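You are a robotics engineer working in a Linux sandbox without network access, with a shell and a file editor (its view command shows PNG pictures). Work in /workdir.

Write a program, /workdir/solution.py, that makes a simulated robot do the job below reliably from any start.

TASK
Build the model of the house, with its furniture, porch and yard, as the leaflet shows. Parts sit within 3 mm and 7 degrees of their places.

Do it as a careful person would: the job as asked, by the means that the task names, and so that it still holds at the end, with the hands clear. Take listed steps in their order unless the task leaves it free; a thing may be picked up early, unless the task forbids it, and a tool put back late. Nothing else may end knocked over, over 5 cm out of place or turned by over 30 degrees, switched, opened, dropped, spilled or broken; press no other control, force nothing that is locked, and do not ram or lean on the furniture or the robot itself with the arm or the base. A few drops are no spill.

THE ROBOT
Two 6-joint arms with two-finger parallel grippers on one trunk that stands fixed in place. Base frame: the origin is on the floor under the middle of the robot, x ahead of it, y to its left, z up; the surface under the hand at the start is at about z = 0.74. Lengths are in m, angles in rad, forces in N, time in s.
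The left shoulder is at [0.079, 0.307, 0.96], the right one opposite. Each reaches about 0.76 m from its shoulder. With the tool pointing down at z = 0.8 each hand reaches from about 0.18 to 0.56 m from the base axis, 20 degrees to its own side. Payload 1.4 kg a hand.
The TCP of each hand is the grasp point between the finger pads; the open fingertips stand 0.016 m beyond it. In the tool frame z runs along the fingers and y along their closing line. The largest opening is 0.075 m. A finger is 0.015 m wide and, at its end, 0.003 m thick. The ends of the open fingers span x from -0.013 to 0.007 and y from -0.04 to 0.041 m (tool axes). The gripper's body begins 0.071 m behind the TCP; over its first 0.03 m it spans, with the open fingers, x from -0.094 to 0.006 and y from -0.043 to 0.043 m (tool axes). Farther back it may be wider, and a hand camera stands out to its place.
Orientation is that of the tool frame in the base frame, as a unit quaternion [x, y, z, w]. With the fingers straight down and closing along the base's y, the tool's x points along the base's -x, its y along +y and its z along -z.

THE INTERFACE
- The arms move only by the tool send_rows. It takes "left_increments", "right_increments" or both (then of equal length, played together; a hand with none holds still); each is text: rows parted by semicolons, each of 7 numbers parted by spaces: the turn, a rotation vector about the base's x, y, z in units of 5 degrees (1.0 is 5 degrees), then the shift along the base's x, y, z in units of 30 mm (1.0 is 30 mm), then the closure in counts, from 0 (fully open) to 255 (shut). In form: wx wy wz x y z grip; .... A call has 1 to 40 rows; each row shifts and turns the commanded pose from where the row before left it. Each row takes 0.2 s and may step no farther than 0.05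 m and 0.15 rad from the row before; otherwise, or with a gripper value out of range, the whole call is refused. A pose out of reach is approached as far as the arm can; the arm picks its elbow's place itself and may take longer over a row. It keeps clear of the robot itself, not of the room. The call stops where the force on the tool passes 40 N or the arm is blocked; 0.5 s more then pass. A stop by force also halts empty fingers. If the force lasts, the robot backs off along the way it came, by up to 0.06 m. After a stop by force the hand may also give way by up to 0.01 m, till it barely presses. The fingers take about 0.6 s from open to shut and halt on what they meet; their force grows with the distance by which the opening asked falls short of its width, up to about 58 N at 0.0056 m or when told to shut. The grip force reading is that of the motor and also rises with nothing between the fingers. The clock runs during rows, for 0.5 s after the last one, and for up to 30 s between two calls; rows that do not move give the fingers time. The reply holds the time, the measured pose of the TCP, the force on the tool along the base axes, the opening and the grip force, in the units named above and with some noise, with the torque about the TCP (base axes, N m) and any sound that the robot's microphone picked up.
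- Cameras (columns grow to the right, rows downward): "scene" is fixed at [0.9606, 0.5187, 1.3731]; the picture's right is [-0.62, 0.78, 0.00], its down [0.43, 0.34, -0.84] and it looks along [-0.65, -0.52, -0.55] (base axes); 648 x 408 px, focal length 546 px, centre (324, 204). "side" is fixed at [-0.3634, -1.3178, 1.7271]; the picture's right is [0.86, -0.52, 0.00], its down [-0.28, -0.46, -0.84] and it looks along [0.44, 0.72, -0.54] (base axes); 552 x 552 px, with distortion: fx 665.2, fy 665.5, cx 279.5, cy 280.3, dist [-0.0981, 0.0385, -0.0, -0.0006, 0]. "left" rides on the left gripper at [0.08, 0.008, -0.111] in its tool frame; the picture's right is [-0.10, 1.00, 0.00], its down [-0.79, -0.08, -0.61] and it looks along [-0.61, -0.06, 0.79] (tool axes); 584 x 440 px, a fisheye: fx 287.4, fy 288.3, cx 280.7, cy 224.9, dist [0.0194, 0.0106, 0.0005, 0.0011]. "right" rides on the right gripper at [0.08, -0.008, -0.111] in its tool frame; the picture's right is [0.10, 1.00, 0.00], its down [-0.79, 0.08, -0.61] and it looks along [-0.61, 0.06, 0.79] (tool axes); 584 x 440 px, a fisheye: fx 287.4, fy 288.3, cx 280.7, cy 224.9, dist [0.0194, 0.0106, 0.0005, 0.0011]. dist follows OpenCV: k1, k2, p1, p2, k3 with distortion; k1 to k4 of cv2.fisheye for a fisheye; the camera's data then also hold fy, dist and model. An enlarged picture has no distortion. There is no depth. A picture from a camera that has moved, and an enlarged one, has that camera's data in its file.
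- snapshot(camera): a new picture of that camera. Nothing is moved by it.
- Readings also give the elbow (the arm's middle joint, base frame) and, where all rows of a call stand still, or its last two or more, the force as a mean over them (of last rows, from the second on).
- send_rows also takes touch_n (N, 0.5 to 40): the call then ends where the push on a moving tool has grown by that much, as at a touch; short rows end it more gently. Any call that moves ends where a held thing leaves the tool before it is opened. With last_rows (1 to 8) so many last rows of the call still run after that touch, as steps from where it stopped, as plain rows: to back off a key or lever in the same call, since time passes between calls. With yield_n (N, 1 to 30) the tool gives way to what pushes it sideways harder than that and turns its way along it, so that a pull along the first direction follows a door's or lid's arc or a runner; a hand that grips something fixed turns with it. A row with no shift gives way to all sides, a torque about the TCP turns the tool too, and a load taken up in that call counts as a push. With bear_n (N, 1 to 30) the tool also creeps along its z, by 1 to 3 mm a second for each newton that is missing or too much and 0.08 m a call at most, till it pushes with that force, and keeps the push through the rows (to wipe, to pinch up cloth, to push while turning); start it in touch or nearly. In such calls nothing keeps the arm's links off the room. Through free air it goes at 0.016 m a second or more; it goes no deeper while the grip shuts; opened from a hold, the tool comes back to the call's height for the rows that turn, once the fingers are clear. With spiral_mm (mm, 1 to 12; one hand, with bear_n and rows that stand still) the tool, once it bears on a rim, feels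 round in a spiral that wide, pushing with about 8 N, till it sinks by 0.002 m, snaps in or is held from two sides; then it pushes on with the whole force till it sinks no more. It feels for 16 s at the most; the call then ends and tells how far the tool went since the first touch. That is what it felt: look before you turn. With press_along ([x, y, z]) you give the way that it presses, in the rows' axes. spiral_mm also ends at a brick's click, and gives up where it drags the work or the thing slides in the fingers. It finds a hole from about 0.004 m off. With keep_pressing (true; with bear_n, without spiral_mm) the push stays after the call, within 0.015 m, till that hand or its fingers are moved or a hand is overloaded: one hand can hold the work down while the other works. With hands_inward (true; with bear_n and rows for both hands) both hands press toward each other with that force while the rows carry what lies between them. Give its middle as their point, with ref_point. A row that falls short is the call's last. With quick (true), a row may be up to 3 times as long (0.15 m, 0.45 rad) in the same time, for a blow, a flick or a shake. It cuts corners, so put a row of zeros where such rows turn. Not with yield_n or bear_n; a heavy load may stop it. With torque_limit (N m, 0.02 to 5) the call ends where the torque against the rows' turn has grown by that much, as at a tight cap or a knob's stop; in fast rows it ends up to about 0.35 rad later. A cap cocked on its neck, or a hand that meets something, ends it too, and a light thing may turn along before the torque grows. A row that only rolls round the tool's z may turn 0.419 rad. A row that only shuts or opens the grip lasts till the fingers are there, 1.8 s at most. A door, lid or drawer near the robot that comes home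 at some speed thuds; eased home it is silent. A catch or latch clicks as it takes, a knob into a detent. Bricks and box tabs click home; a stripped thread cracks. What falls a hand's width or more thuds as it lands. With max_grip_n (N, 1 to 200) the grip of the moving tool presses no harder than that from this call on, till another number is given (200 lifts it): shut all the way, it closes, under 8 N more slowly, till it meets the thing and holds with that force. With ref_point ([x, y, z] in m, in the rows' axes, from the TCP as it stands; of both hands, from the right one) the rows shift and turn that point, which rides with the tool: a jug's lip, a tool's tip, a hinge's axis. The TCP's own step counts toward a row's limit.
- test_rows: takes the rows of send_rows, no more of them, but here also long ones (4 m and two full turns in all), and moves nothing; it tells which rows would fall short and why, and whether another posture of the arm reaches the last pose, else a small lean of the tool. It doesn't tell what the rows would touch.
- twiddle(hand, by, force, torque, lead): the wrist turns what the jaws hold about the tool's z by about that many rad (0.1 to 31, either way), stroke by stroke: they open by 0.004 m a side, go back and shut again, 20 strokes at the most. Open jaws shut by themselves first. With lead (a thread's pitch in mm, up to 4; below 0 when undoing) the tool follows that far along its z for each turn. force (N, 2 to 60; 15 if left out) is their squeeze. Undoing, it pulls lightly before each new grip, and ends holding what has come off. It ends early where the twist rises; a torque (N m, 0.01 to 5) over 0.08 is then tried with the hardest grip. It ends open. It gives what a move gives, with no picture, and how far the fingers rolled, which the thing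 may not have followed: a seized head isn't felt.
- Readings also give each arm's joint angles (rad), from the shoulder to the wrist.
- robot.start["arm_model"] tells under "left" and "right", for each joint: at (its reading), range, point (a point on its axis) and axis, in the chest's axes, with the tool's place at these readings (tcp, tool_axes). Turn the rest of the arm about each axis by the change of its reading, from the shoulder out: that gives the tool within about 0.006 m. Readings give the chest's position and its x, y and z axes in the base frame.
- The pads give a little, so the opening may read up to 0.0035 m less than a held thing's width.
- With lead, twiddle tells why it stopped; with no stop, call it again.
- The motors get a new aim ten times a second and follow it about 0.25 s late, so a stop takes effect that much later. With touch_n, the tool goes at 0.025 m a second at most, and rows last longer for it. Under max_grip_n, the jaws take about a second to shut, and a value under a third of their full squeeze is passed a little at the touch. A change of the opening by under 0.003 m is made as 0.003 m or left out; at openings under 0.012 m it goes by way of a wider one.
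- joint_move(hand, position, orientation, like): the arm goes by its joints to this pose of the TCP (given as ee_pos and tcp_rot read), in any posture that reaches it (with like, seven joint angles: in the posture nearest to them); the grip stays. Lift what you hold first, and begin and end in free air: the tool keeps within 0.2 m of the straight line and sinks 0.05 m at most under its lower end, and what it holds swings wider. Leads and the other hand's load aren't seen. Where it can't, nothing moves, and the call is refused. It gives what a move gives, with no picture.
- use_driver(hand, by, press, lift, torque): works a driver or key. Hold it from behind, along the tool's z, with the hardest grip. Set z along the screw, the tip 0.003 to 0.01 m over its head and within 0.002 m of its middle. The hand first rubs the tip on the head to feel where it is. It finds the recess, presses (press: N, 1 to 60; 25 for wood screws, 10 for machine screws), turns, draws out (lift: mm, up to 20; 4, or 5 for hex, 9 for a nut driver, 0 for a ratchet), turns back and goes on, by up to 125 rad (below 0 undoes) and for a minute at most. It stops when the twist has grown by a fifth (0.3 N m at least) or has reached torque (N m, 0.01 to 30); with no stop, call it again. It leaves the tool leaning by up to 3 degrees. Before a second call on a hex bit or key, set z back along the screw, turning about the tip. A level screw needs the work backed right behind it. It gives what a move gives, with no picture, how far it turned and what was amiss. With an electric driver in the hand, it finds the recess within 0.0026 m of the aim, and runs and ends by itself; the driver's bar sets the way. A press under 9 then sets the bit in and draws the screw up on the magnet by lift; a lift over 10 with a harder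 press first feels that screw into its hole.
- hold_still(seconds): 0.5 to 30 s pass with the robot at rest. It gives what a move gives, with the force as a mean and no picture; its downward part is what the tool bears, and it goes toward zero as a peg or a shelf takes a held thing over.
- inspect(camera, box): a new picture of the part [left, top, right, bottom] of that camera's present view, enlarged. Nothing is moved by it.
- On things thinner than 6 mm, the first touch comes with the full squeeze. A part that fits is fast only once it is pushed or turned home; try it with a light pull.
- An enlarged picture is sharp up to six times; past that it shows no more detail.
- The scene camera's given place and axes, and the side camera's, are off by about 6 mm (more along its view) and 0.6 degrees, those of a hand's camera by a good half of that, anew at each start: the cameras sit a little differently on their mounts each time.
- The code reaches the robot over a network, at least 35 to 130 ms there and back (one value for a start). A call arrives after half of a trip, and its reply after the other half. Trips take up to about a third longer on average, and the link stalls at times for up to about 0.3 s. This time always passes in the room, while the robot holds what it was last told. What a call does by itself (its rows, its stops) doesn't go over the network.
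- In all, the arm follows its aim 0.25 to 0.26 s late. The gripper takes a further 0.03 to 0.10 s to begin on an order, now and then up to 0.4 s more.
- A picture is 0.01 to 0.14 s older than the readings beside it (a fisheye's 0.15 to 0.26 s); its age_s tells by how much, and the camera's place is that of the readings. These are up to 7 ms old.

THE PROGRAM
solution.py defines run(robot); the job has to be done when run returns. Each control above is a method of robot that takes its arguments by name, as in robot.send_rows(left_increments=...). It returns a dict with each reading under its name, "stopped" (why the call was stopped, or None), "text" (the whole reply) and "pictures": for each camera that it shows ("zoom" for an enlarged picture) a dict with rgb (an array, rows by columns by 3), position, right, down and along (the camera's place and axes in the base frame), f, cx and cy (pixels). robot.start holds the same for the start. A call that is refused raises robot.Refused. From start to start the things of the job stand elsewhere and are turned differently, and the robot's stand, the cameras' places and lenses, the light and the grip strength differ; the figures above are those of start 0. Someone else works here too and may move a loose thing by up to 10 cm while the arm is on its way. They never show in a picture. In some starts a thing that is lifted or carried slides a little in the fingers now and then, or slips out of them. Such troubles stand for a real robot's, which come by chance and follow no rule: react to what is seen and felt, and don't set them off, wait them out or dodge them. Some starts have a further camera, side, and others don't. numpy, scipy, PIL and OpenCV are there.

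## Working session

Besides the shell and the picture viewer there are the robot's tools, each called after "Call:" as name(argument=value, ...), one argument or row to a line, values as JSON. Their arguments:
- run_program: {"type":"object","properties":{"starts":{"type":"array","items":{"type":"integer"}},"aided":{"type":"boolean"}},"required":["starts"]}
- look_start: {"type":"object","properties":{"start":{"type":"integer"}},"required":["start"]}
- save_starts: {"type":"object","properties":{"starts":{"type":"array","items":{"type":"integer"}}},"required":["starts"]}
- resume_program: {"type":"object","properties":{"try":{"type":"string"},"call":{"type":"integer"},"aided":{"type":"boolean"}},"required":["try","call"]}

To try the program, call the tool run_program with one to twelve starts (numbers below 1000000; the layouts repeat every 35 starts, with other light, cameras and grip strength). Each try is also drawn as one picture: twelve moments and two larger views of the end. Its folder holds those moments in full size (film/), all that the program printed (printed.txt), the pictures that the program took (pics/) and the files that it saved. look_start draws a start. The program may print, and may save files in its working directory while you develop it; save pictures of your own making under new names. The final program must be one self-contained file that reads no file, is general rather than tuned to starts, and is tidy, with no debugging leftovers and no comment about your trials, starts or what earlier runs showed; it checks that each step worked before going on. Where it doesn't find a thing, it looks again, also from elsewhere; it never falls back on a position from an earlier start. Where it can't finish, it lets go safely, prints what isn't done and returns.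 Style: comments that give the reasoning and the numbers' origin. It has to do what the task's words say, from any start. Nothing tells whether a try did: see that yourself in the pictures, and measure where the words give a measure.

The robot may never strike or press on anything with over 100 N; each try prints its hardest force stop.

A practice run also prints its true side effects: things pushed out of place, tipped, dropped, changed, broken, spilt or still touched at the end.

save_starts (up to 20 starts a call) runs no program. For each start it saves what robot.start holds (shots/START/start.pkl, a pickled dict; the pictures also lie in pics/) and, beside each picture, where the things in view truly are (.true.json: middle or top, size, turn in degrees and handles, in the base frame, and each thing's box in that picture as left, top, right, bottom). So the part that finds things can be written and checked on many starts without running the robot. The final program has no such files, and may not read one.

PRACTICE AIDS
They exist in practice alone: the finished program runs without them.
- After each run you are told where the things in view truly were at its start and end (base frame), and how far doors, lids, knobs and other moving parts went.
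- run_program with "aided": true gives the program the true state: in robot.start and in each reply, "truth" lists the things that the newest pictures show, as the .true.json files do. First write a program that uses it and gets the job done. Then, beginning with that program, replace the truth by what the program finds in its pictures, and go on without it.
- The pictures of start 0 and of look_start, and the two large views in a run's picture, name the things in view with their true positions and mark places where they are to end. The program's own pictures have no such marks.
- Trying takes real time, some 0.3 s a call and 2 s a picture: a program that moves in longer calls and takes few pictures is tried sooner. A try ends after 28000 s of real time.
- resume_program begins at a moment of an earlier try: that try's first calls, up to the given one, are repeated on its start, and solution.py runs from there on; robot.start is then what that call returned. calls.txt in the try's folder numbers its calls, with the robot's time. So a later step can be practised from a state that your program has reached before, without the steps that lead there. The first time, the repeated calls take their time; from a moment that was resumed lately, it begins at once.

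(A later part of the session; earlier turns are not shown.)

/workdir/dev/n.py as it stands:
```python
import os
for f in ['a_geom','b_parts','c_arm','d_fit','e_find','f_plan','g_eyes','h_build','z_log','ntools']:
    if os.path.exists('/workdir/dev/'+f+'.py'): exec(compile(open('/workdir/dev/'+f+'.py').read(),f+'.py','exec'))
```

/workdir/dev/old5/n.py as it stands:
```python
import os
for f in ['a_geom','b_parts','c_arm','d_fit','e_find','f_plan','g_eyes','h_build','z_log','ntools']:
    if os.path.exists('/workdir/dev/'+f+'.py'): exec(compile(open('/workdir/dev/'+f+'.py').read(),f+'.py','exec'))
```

View /workdir/v/a.png

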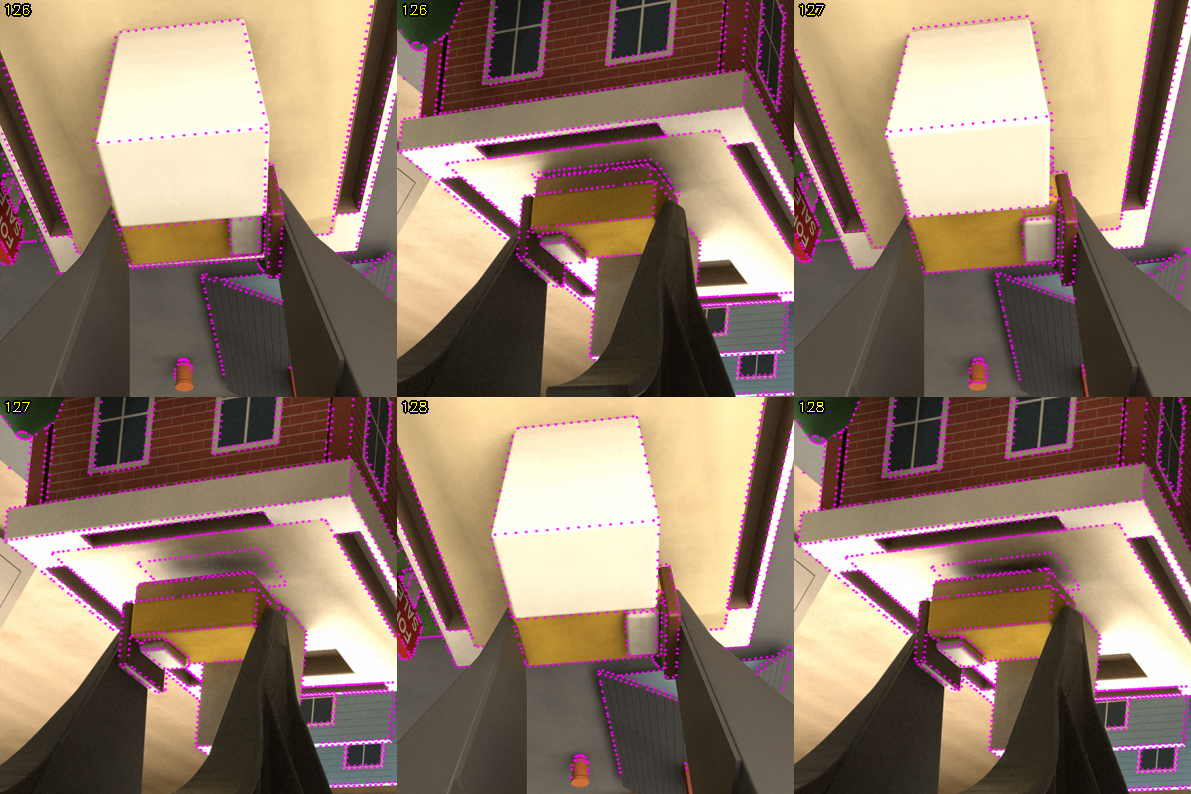

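```bash
cd /workdir/dev; ls -la; wc -l *.py | tail -40; cat mk; cat a9.py
```

```text
total 78572
drwxr-xr-x 8 agent agent     4096 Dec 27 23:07 .
drwxr-xr-x 8 agent agent     4096 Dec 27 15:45 ..
-rw-r--r-- 1 agent agent      831 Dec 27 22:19 a1.py
-rw-r--r-- 1 agent agent      312 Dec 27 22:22 a2.py
-rw-r--r-- 1 agent agent      727 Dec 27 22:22 a3.py
-rw-r--r-- 1 agent agent      749 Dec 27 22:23 a4.py
-rw-r--r-- 1 agent agent      517 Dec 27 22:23 a5.py
-rw-r--r-- 1 agent agent     1175 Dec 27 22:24 a6.py
-rw-r--r-- 1 agent agent      230 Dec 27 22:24 a7.py
-rw-r--r-- 1 agent agent     1258 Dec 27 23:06 a8.py
-rw-r--r-- 1 agent agent      486 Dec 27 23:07 a9.py
-rw-r--r-- 1 agent agent    13946 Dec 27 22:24 a_geom.py
-rw-r--r-- 1 agent agent    12460 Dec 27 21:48 b_parts.py
-rw-r--r-- 1 agent agent     2435 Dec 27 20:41 bm.py
-rw-r--r-- 1 agent agent     1731 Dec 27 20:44 bm2.py
-rw-r--r-- 1 agent agent     2311 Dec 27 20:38 bm_cases.pkl
-rw-r--r-- 1 agent agent    19201 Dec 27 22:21 c_arm.py
-rw-r--r-- 1 agent agent    13973 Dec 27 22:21 d_fit.py
-rw-r--r-- 1 agent agent 79952499 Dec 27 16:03 e7.pkl
-rw-r--r-- 1 agent agent    13132 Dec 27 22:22 e_find.py
-rw-r--r-- 1 agent agent      281 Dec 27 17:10 ed.py
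-rw-r--r-- 1 agent agent    15315 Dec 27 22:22 f_plan.py
-rw-r--r-- 1 agent agent    24906 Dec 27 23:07 g_eyes.py
-rw-r--r-- 1 agent agent    23283 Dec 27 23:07 h_build.py
-rw-r--r-- 1 agent agent      584 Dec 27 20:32 j1.py
-rw-r--r-- 1 agent agent     1659 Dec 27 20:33 j2.py
-rw-r--r-- 1 agent agent     1474 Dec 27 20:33 j3.py
-rw-r--r-- 1 agent agent     1140 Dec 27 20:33 j4.py
-rw-r--r-- 1 agent agent     1026 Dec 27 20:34 j5.py
-rwxr-xr-x 1 agent agent      487 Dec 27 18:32 lg
-rwxr-xr-x 1 agent agent      307 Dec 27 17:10 mk
-rw-r--r-- 1 agent agent      457 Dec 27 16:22 mount1.pkl
-rw-r--r-- 1 agent agent     1217 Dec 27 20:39 mv.py
-rw-r--r-- 1 agent agent      226 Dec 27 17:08 n.py
-rw-r--r-- 1 agent agent     4634 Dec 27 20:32 ntools.py
drwxr-xr-x 2 agent agent     4096 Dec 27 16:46 old
drwxr-xr-x 2 agent agent     4096 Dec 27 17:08 old2
drwxr-xr-x 2 agent agent     4096 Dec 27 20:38 old5
drwxr-xr-x 2 agent agent     4096 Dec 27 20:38 old6
drwxr-xr-x 2 agent agent     4096 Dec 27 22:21 old7
-rw-r--r-- 1 agent agent    11912 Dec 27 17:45 old_g_eyes.txt
-rw-r--r-- 1 agent agent     7484 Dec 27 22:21 p1.py
-rw-r--r-- 1 agent agent     9036 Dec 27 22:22 p2.py
-rw-r--r-- 1 agent agent     1602 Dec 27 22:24 p3.py
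-rw-r--r-- 1 agent agent     1455 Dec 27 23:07 p4.py
-rwxr-xr-x 1 agent agent     1351 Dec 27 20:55 pl
drwxr-xr-x 2 agent agent     4096 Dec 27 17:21 rec
-rw-r--r-- 1 agent agent     2242 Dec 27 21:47 sf.py
-rw-r--r-- 1 agent agent      145 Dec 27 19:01 t1.py
-rw-r--r-- 1 agent agent      445 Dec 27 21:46 t2.py
-rw-r--r-- 1 agent agent      623 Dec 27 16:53 u1.py
-rw-r--r-- 1 agent agent     2259 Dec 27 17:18 u2.py
-rw-r--r-- 1 agent agent      956 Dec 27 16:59 u3.py
-rw-r--r-- 1 agent agent     2237 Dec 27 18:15 u4.py
-rw-r--r-- 1 agent agent      990 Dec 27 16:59 u5.py
-rw-r--r-- 1 agent agent     1600 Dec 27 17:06 u6.py
-rw-r--r-- 1 agent agent      164 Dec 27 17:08 u7.py
-rw-r--r-- 1 agent agent     1055 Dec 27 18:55 u8.py
-rw-r--r-- 1 agent agent      930 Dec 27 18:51 u9.py
-rw-r--r-- 1 agent agent      267 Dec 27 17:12 v1.py
-rw-r--r-- 1 agent agent      934 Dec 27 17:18 v2.py
-rw-r--r-- 1 agent agent     1740 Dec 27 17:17 v3.py
-rw-r--r-- 1 agent agent      609 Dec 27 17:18 v4.py
-rw-r--r-- 1 agent agent      581 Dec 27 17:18 v5.py
-rw-r--r-- 1 agent agent      984 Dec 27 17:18 v6.py
-rw-r--r-- 1 agent agent     1932 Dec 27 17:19 v7.py
-rw-r--r-- 1 agent agent     1051 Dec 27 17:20 v8.py
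-rw-r--r-- 1 agent agent     1150 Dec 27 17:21 v9.py
-rw-r--r-- 1 agent agent     1524 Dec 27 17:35 w1.py
-rw-r--r-- 1 agent agent      441 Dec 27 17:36 w2.py
-rw-r--r-- 1 agent agent      978 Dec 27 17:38 w3.py
-rw-r--r-- 1 agent agent     1005 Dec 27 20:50 w4.py
-rw-r--r-- 1 agent agent     1526 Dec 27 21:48 w5.py
-rw-r--r-- 1 agent agent      656 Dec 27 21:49 w6.py
-rw-r--r-- 1 agent agent      635 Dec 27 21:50 w7.py
-rw-r--r-- 1 agent agent      859 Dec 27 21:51 w8.py
-rw-r--r-- 1 agent agent      520 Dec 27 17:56 x1.py
-rw-r--r-- 1 agent agent      643 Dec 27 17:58 x2.py
-rw-r--r-- 1 agent agent     1644 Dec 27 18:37 y1.py
-rw-r--r-- 1 agent agent      884 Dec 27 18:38 y2.py
-rw-r--r-- 1 agent agent     1206 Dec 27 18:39 y3.py
-rw-r--r-- 1 agent agent      766 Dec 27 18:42 y4.py
-rw-r--r-- 1 agent agent     1589 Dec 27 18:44 y5.py
-rw-r--r-- 1 agent agent     1892 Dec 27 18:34 z_exp.py
-rw-r--r-- 1 agent agent    11210 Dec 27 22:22 z_log.py
-rw-r--r-- 1 agent agent     1010 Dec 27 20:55 z_run.py
    31 sf.py
     4 t1.py
     8 t2.py
     9 u1.py
    38 u2.py
    17 u3.py
    39 u4.py
    15 u5.py
    23 u6.py
     4 u7.py
    17 u8.py
    14 u9.py
     4 v1.py
    18 v2.py
    22 v3.py
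    11 v4.py
     9 v5.py
    13 v6.py
    24 v7.py
    15 v8.py
    19 v9.py
    19 w1.py
     5 w2.py
    15 w3.py
    17 w4.py
    24 w5.py
     9 w6.py
     9 w7.py
    12 w8.py
     9 x1.py
    10 x2.py
    26 y1.py
    15 y2.py
    19 y3.py
    11 y4.py
    22 y5.py
    31 z_exp.py
   180 z_log.py
    20 z_run.py
  3962 total
#!/bin/sh
cd /workdir/dev; cat a_geom.py b_parts.py c_arm.py d_fit.py e_find.py f_plan.py g_eyes.py $(ls h_build.py 2>/dev/null) z_log.py ${1:-z_run.py} > ../solution.py; python3 -m pyflakes ../solution.py 2>/dev/null; python3 -c "exec(compile(open('../solution.py').read(),'s','exec'),{'__name__':'sol'})"
exec(open('n.py').read())
ims=[]
for spec in sys.argv[2:]:
    R,n=spec.split(':'); F=glob.glob('/workdir/runs/%s'%R)[0]; sc,a=load(F,'m%03d'%int(n)); part=next(p for p in sc.parts if p.kind.name.startswith(sys.argv[1]))
    for v in a[0]:
        p=v.project(part.corners); c=(p.min(0)+p.max(0))/2; h=(p.max(0)-p.min(0)).max()*.75; s=300/(2*h); crop=[c[0]-h,c[1]-h,c[0]+h,c[1]+h]
        ims.append(label(draw(v,[part],sc.things,scale=s,crop=crop,gain=1.4,sp=8),spec[4:]))
show(ims,5)
```

```bash
cd /workdir/dev; cat h_build.py
```

```text
# ----------------------------------------------------------------------------------------------
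# Handling: taking a part and putting it down, each watched and checked.
# ----------------------------------------------------------------------------------------------

GRIP = 35           # N
HOVER = 4 * MM      # a part is lined up this far above each gate
PECK = 5.5 * MM     # and then lowered this far past it; on the rim, these soft joints make about 4 N of that
CHAMFER = 1 * MM    # a part that is farther than this past a gate isn't on its rim
ALIGNED = 1.1 * MM  # the holes leave 1.25 mm a side
CENTRED = 0.7 * MM  # about one small move in three ends this near its aim


def in_hand(part):
    """How a part may sit in the fingers: the pads fix it but for a slide and a turn between them."""
    return spread((0.4, 6, 0.4), (2.5, 0.35, 3), part.local[:3, 3] - Z * Kind.PINCH)


class Placing:
    """An arm, the part that it holds, and the seat and way round that this is to go into."""

    def __init__(self, arm, seat, turn):
        self.arm, self.part, self.seat, self.turn = arm, arm.load, seat, turn
        self.watchers, self.shift = [arm], np.eye(4)

    def tool(self, height):
        """The tool's pose that has the part this high over its seat."""
        return self.seat.above(height) @ self.shift @ self.turn @ inv(self.part.local)

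    def errors(self):
        return self.part.corners - apply(self.seat.T @ self.shift @ self.turn, self.part.shape.corners)

    @property
    def height(self):
        return self.errors()[:, 2].max()

    @property
    def aside(self):
        return np.sqrt(np.mean(length(self.errors()[:, :2]) ** 2))


class Handler(Scene):
    def roomiest(self, arm, tools, openings, obstacles):
        """The first of these openings that leaves the fingers 3 mm of room at the tool poses, or else the last."""
        q = arm.joints(np.array(tools))
        openings = np.minimum(openings, WIDEST)
        return next((opening for opening in openings if arm.clearance(q, opening, obstacles).min() > 3 * MM), openings[-1])

    def retreat(self, arm):
        """Draw the open fingers off what they are round, the way that gets them clearest."""
        start, obstacles = arm.hand.T, self.obstacles() + (arm.other.bodies() if arm.other.load else [])
        along = start[:3, 2]
        shifts = np.array([unit(-along + aside) * distance for distance in (0.045, 0.03, 0.02)
                           for aside in (0, 0.6 * Z, *np.outer((0.5, -0.5, 1.5, -1.5), start[:3, 0]))])
        q = arm.joints(shifted(start, shifts[:, None] * np.linspace(0.2, 1, 5)[:, None]))
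        room = arm.clearance(q.reshape(-1, 6), arm.opening, obstacles).reshape(len(q), -1)
        worth = 3 * room.min(1) + room[:, -1].clip(None, 0.015) + 0.005 * (unit(shifts) @ -along) + slack(q).min(1).clip(None, 0)
        arm.glide(shifted(start, shifts[worth.argmax()]))

    def release(self, arm):
        """Open as wide as there is room, so that the fingers leave without brushing the part."""
        obstacles = [thing for thing in self.obstacles(arm.load) if thing not in (TOP, self.tray, self.base)]
        obstacles += arm.other.bodies() if arm.other.load else []
        arm.load = None
        arm.open(self.roomiest(arm, [arm.hand.T], arm.opening + MM + LEAVE_GAP * np.array([3, 2, 1.5, 1]), obstacles))
        self.retreat(arm)

    def grasp(self, arm, part, grasp, width):
        """Shut the fingers on a part, wherever it stands, or in the other hand."""
        giver, planned = arm.other if arm.other.load is part else None, part.T
        arm.set_opening(width + TAKE_GAP)
        self.travel(arm, arm.joints(backed(planned @ grasp)))
        # It may have been moved while the arm was on its way. One view tells its height and lean
        # poorly, so those are held to what is known.
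        doubt = in_hand(part) if giver else spread((0.5, 0.5, 2), (2, 2, 0.4), planned[:3, 3] - part.middle)
        views = self.pictures(self.arms if giver else [arm], part.corners, 0.05)
        if not self.measure(views, part, doubt, reach=4 * MM) or not giver and self.face_about(views, part):
            part.shunned.append(grasp)
            self.doubts |= {} if giver else {part: 1}
            raise Trouble(f'the {part.kind.name} does not show before the {arm.name} hand')
        if not giver and any(thing.near(part, 0.05) for thing in self.doubtful):
            raise Trouble(f'things are not as they were round the {part.kind.name}')
        goal = part.T @ grasp
        if np.isinf(rate(arm, goal[None, None], width + TAKE_GAP, self.obstacles(part), -0.04)):
            raise NoWay(f'the {part.kind.name} needs another grasp')
        arm.settle(backed(goal), 3 * MM, 1)
        arm.glide(backed(goal, 2 * MM))
        arm.settle(goal, 1.1 * MM)
        arm.shut(GRIP)
        # The pads give, so the opening reads a little short.
        if not -3.5 * MM < arm.opening - width < 2 * MM:
            part.shunned.append(grasp)
            self.doubts |= {} if giver else {part: 1}
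            arm.open(max(width + TAKE_GAP, arm.opening + LEAVE_GAP))
            self.retreat(arm)
            raise Trouble(f'the fingers missed the {part.kind.name}')
        arm.load, part.squared = part, inv(grasp)
        part.attach(arm.hand)
        part.square()

    def take(self, arm, part, grasp, width):
        """Pick a part up, or take it from the other hand."""
        self.grasp(arm, part, grasp, width)
        if arm.other.load is part:
            self.release(arm.other)
        else:
            arm.glide(shifted(arm.hand.T, Z * (part.kind.depth + 12 * MM)))

    def attend(self, placing, heights):
        """Bring the other hand's camera to bear on the seat, out of the way of the arm at these heights."""
        arm, seat = placing.arm, placing.seat
        swept = [body for h in heights for body in arm.bodies(arm.joints(placing.tool(h)), arm.opening + LEAVE_GAP)]
        if self.face([arm.other], seat.middle, [arm.camera.T], seat, swept):
            placing.watchers.append(arm.other)

    def watch(self, placing):
        """Measure the held part against its seat."""
        part, seat = placing.part, placing.seat
        views = self.pictures(placing.watchers, np.vstack([part.corners, seat.corners[seat.shape.corners[:, 2] <= 0]]))
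        part.square()
        if not self.measure(views, part, in_hand(part), [seat.parent]):
            raise Trouble(f'the {part.kind.name} does not show in the {placing.arm.name} hand')
        if not self.doubts.keys().isdisjoint(seat.lineage()):
            raise Trouble(f'the place of the {part.kind.name} has moved')

    def way_in(self, seat, part, gate):
        """The shift that gives a part room at a gate made by other parts, which stand as their play lets them."""
        neighbours = [thing for thing in self.things if thing.parent is seat.parent and thing is not part]
        if seat.kind is PORCH and gate:
            tops = [apply(inv(seat.T) @ thing.T, Z * COLUMN.shape.high[2]) for thing in neighbours if thing.kind is COLUMN]
            return pose(p=np.mean(tops, 0) * (1, 1, 0))
        shifts = lattice(np.linspace(-1.2, 1.2, 13), np.linspace(-1.2, 1.2, 13), 0)
        room = gaps(apply(seat.above(gate - 5 * MM) @ shifts, part.shape.skin(4 * MM)), 0, neighbours, 1.5 * MM).min(1)
        return shifts[(room - 0.1 * length(shifts[:, :3, 3])).argmax()]

    def thread(self, placing, gate):
        """Get the part through a gate. Each move ends about a millimetre off, so it may take some tries."""
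        arm, inside = placing.arm, gate - PECK / 2
        for _ in range(8):
            self.watch(placing)
            if placing.height < inside:
                return
            far = arm.miss(placing.tool(gate + HOVER)) > 4 * ALIGNED
            if placing.height > gate - CHAMFER:
                arm.settle(placing.tool(gate + HOVER), ALIGNED, 5)
                if far:
                    continue
            lag = arm.lag
            arm.glide(placing.tool(gate - PECK))
            if inside < placing.height < gate - CHAMFER:  # it is in, and friction has held the arm back
                arm.glide(placing.tool(gate - PECK))
            if placing.height > inside:
                arm.glide(placing.tool(gate + HOVER), lag=lag)
        raise Trouble(f'the {placing.part.kind.name} did not go in')

    def set_down(self, placing):
        """Centre the part just over its seat, let go, and see how it sits."""
        arm, part, seat = placing.arm, placing.part, placing.seat
        if seat in self.seats:
            # Half of the play of what it is on is made up for.
            placing.shift = pose(p=apply(inv(seat.T), seat.ideal[:3, 3]) * (0.5, 0.5, 0)) @ BIAS.get(seat.kind, np.eye(4))
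        for tries in range(9):
            if placing.height < seat.kind.drop and (placing.aside < CENTRED or tries > 5 or seat not in self.seats):
                break
            if not arm.glide(placing.tool(0.5 * MM - 0.2 * MM * tries), 0.8 if tries else 1):
                break
        if placing.height > seat.kind.drop + MM:
            raise Trouble(f'the {seat.kind.name} does not go down')
        self.place(part, seat.landing(part))
        self.release(arm)
        shown = self.measure(self.pictures(placing.watchers, part.corners), part, part.play, [seat.parent])
        self.place(part, part.T)
        if not shown or not seat.holds(part):
            self.doubts[part] = 1

    def put(self, arm, seat, turn):
        """Bring the held part to a seat and into it, watched by both hands' cameras."""
        placing, part, kind = Placing(arm, seat, turn), arm.load, seat.kind
        # The house may be moved while the arm is on its way, so the part comes in above all of it if it can.
        near = seat.gates[0] + OVERHEAD
        skyline = max(thing.corners[:, 2].max() for thing in self.things if seat.lineage()[-1] in thing.lineage())
        tops = np.linspace(max(near, skyline - seat.T[2, 3] + kind.depth + 10 * MM), near, 5)
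        costs = rate(arm, np.array([[placing.tool(top)] for top in tops]), arm.opening, self.obstacles(part), 0.05)
        top = tops[np.r_[np.isfinite(costs[:-1]), True].argmax()]
        self.travel(arm, arm.joints(placing.tool(top)))
        self.attend(placing, (top, near, 0))
        self.watch(placing)
        if any(thing.near(seat, 0.05) for thing in self.doubtful):
            raise Trouble(f'things are not as they were round the place of the {kind.name}')
        if np.isinf(put_costs(arm, seat, (turn @ inv(part.local))[None], np.array([arm.opening + MM]),
                              self.obstacles(part), -0.04, kind.drop)[0, 0]):
            raise NoWay(f'the {kind.name} sits askew in the fingers')
        arm.settle(placing.tool(top), 3 * MM, 1)
        try:
            for number, gate in enumerate(seat.gates):
                placing.shift = self.way_in(seat, part, gate)
                # Between close neighbours the way down is made in short steps, each put right.
                for height in np.linspace(placing.height, gate + HOVER, 4 if number else 2)[1:]:
                    arm.glide(placing.tool(height))
                    arm.settle(placing.tool(height), 1.5 * ALIGNED, 1)
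                    if placing.height > height + 6 * MM:
                        raise Trouble(f'the {kind.name} is caught on its way down')
                if gate:
                    self.thread(placing, gate)
                else:
                    self.watch(placing)
            self.set_down(placing)
        except Trouble as trouble:
            if arm.load and not isinstance(trouble, Stopped):
                arm.glide(shifted(arm.hand.T, Z * max(near - placing.height, 5 * MM)))
            raise

    def reseat(self, seat, part):
        """Move a part within the play of its seat, without lifting it. Says whether a hand could get at it."""
        grasps, widths, costs = part.kind.grasps
        costs = np.array([take_costs(arm, part.kind, part.T, grasps, widths, self.obstacles(part)) + costs[:, None] for arm in self.arms])
        if np.isinf(costs.min()):
            return False
        a, i, k = np.unravel_index(costs.argmin(), costs.shape)
        arm, turn = self.arms[a], seat.way_round(part)
        self.grasp(arm, part, part.kind.turns[k] @ grasps[i], widths[i])
        placing = Placing(arm, seat, turn)
        try:
            self.attend(placing, (0,))
            self.watch(placing)
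            self.set_down(placing)
        finally:
            if arm.load:
                self.place(part, part.T)
                self.release(arm)
        return True

    def put_right(self, seat, part):
        """Look closely at a part that seems to sit badly, and move it if it does."""
        if self.confirm(part) and seat.holds(part) and not seat.true(part):
            part.reseats += 1
            part.buried = not self.reseat(seat, part) and not seat.tolerates(part)


# ----------------------------------------------------------------------------------------------
# Building: one move at a time, each chosen from how things stand now.
# ----------------------------------------------------------------------------------------------

PATIENCE = 16  # troubles in a row, without a step gained, before the job is given up
# The house is looked over before and after the walls are covered, and at the end: after so many steps.
INSPECTIONS = {number + after for number, (kind, _, _) in enumerate(STEPS) if kind in (FLOOR, ROOF) for after in (0, 1)} | {len(STEPS)}


class Builder(Handler):
    inspected = None  # how many steps were done when the house was last looked over

    @property
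    def held(self):
        return next((arm.load for arm in self.arms if arm.load), None)

    @property
    def done(self):
        """The parts of the steps that are done, from the first on."""
        return list(itertools.takewhile(lambda part: part and not part.buried, map(self.sitter, self.seats)))

    def spots(self, part, shunned=()):
        """Places to set a part down upright: free holders that fit it, and level room that no seat needs."""
        kind, others = part.kind, self.obstacles(part)
        spots = [Seat(kind, T, self.tray) for kinds, T in SLOTS if kind in kinds]
        spots = [spot for spot in spots if gaps(spot.corners + Z * kind.depth, 0, [o for o in others if o is not self.tray]).min() > 3 * MM]
        tops = [(self.base, 130, 100, 0), (self.tray, 175, 450, 0)]
        tops += [(floor, 66, 46, 11) for floor in self.done if floor.kind is FLOOR and floor is not part]
        for top, x, y, z in tops if kind.stands else ():
            local = at(RANDOM.uniform(-x, x, 2000), RANDOM.uniform(-y, y, 2000), z, RANDOM.uniform(0, 360, 2000)) @ kind.rests[0]
            local = local[(np.abs(apply(local, kind.shape.corners)[..., :2]) < (x * MM, y * MM)).all((1, 2))][:600]
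            skin = apply(top.T @ local, kind.shape.skin(8 * MM))
            holes = [seat for seat in self.seats if seat.parent is top and seat.local[2, 3] < (z + 1) * MM]
            free = ((gaps(skin + Z * 3 * MM, 0, [top]).min(1) > 2.5 * MM) & (gaps(skin, 0, holes).min(1) > 0)
                    & (gaps(skin, 0, [o for o in others if o not in (top, TOP, self.tray)]).min(1) > 6 * MM))
            spots += [Seat(kind, T, top, (0,)) for T in local[free][:60]]
        spots = [spot for spot in spots if not any(spot.near(place, 0.07) for place in shunned)]
        # Both hands reach best straight ahead of the robot.
        return sorted(spots, key=lambda spot: length(spot.middle[:2] - (0.36, 0)) + 0.15 * RANDOM.random())

    def above(self, body, lowest, highest):
        """The parts, other than those of finished steps, that a body would meet between these lifts."""
        def depth(one, other):
            return -gaps(apply(one.T, one.shape.skin(4 * MM)), 0, [other]).min()

        swept, but = [Body(body.shape, shifted(body.T, Z * lift)) for lift in np.linspace(lowest, highest, 5)], (body, self.held, *self.done)
        return [part for part in self.parts[1:] if part in self.things and part not in but
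                and any(max(depth(part, other), depth(other, part)) > 2.2 * MM for other in swept)]

    def uppermost(self, part):
        """The part itself if it can be lifted, or else the one that has to come off it first."""
        def foot(body):
            return body.corners[:, 2].min()

        riders = [rider for rider in self.above(part, 6 * MM, 20 * MM) + self.riders(part) if foot(rider) > foot(part)]
        return self.uppermost(max(riders, key=foot)) if riders else part

    def plan(self, part, seat):
        """The next move toward a seat; with less room to spare if there is no other way."""
        for spare in (0.05, 0, -0.03):
            with contextlib.suppress(NoWay):
                return next_move(self.arms, part, seat, lambda: self.spots(part), self.obstacles(part), spare)
        return None

    def plan_aside(self, part, shunned=()):
        """The next move that gets a part out of the way."""
        for spot, spare in itertools.product(self.spots(part, shunned)[:25], (0.05, -0.03)):
            with contextlib.suppress(NoWay):
                return next_move(self.arms, part, spot, None, self.obstacles(part), spare)
        return None

    def perform(self, part, action, arm, *rest):
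        if action == 'take':
            self.take(arm, part, *rest)
        elif action == 'put':
            self.put(arm, *rest)
        else:
            self.travel(arm, rest[0])
            self.take(rest[1], part, *rest[2:])

    def advance(self, seat):
        """One move toward filling a seat: with its part, or with what is in the way of that."""
        loose = [part for part in self.parts[1:] if part in self.things and part not in self.done]
        fitting = [part for part in loose if part.kind is seat.kind]
        fitting.sort(key=lambda part: (not part.buried, part is not self.held, any(self.sitter(other) is part for other in self.seats),
                                       length(part.middle - seat.middle)))
        blockers = [part for part in self.above(seat, 0, seat.gates[0] + OVERHEAD) if part is not fitting[0]]
        if fitting[0].buried and not blockers and not self.held:
            fitting[0].buried = False
            return None
        for part in [] if blockers or fitting[0].buried else fitting:
            if self.held is part or not self.held and self.uppermost(part) is part:
                move = self.plan(part, seat)
                if move:
                    return self.perform(part, *move)
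        wanted = seat, fitting[0]
        neighbours = [part for part in loose if part not in fitting and any(part.near(place, place.shape.radius + 0.03) for place in wanted)]
        neighbours.sort(key=lambda part: min(length(part.middle - place.middle) for place in wanted))
        for part in [self.held] if self.held else map(self.uppermost, blockers + neighbours):
            move = self.plan_aside(part, [place for place in wanted if place is not part])
            if move:
                return self.perform(part, *move)
        if not self.held:
            self.doubts[fitting[0]] = 1
        raise NoWay(f'no grasp brings the {seat.kind.name} to its place')

    def recover(self, arm):
        """After a stop: see whether the load is still there, and doubt all that the hand may have hit."""
        part, arm.load = arm.load, None
        arm.send([arm.aim], rest=3)
        if part and arm.opening > Arm.EMPTY:
            arm.load = part
        elif part:
            part.attach(None)
            part.lost = True
        tips = arm.hand.T[:3, 3]
        for thing in self.parts:
            if thing in self.things and thing is not self.held and gaps(tips[None], 0, [thing], 0.1)[0] < 0.04:
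                self.doubts[thing] = 1

    def step(self):
        """Clear up a doubt, look for what is missing, or make a move. Says whether there is more to do."""
        done = self.done
        seat = self.seats[len(done)] if len(done) < len(self.seats) else None
        doubtful = [part for part in self.doubtful if part is not self.held]
        # A part that a later step needs may yet turn up; only the present step's can't be done without.
        needed = self.base.lost or seat and all(part not in self.things or part in done for part in self.parts if part.kind is seat.kind)
        untrue = [(place, part) for place, part in zip(self.seats, done) if part.reseats < 3 and not place.true(part)]
        if doubtful:
            self.confirm(max(doubtful, key=lambda part: part.shape.radius))
        elif needed or any(part.searches < 2 for part in self.missing):
            self.seek()
            if self.missing:
                raise Trouble('not found: ' + ', '.join(part.kind.name for part in self.missing))
        elif untrue and not self.held:
            self.put_right(*untrue[0])
        elif self.inspected != len(done) and not self.held and len(done) in INSPECTIONS:
            self.inspected = len(done)
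            self.inspect()
        elif seat:
            self.advance(seat)
        else:
            return False
        return True

    def build(self):
        troubles, best, stopped = 0, 0, None
        for _ in range(30 * len(self.seats)):
            try:
                if stopped:
                    self.recover(stopped)
                    stopped = None
                if not self.step():
                    return
            except Trouble as trouble:
                print(f'Step {len(self.done) + 1}: {trouble}.')
                troubles, stopped = troubles + 1, getattr(trouble, 'arm', None)
            if len(self.done) > best:
                troubles, best = 0, len(self.done)
                for arm in self.arms:
                    arm.wary = 0
            if troubles > PATIENCE:
                return

    def finish(self):
        """Set down what is still held, and take the hands away."""
        for _ in range(3):
            with contextlib.suppress(Trouble):
                move = self.held and self.plan_aside(self.held)
                if move:
                    self.perform(self.held, *move)
        for arm in self.arms:
            with contextlib.suppress(Trouble):
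                if arm.load:
                    # With no place for it, it is lowered till it is just clear of what is under it.
                    drops = np.arange(0, 0.3, 0.004)
                    q = arm.joints(shifted(arm.hand.T, -drops[:, None] * Z))
                    free = (slack(q) > 0) & (arm.clearance(q, arm.opening, self.obstacles(arm.load), arm.cargo) > 0)
                    arm.follow(q[:max(1, free.argmin())], 0.016)
                    self.release(arm)
                self.park(arm)


def run(robot):
    builder = Builder(robot)
    for _ in range(4):
        try:
            builder.survey()
        except Trouble as trouble:
            print(f'Looking round: {trouble}.')
            builder.finish()
            builder.forget()
        else:
            builder.build()
            break
    builder.finish()
    undone = [seat.kind.name for seat in builder.seats if not builder.sitter(seat)]
    print('Not in place: ' + ', '.join(undone) + '.' if undone else 'The house is built.')
```

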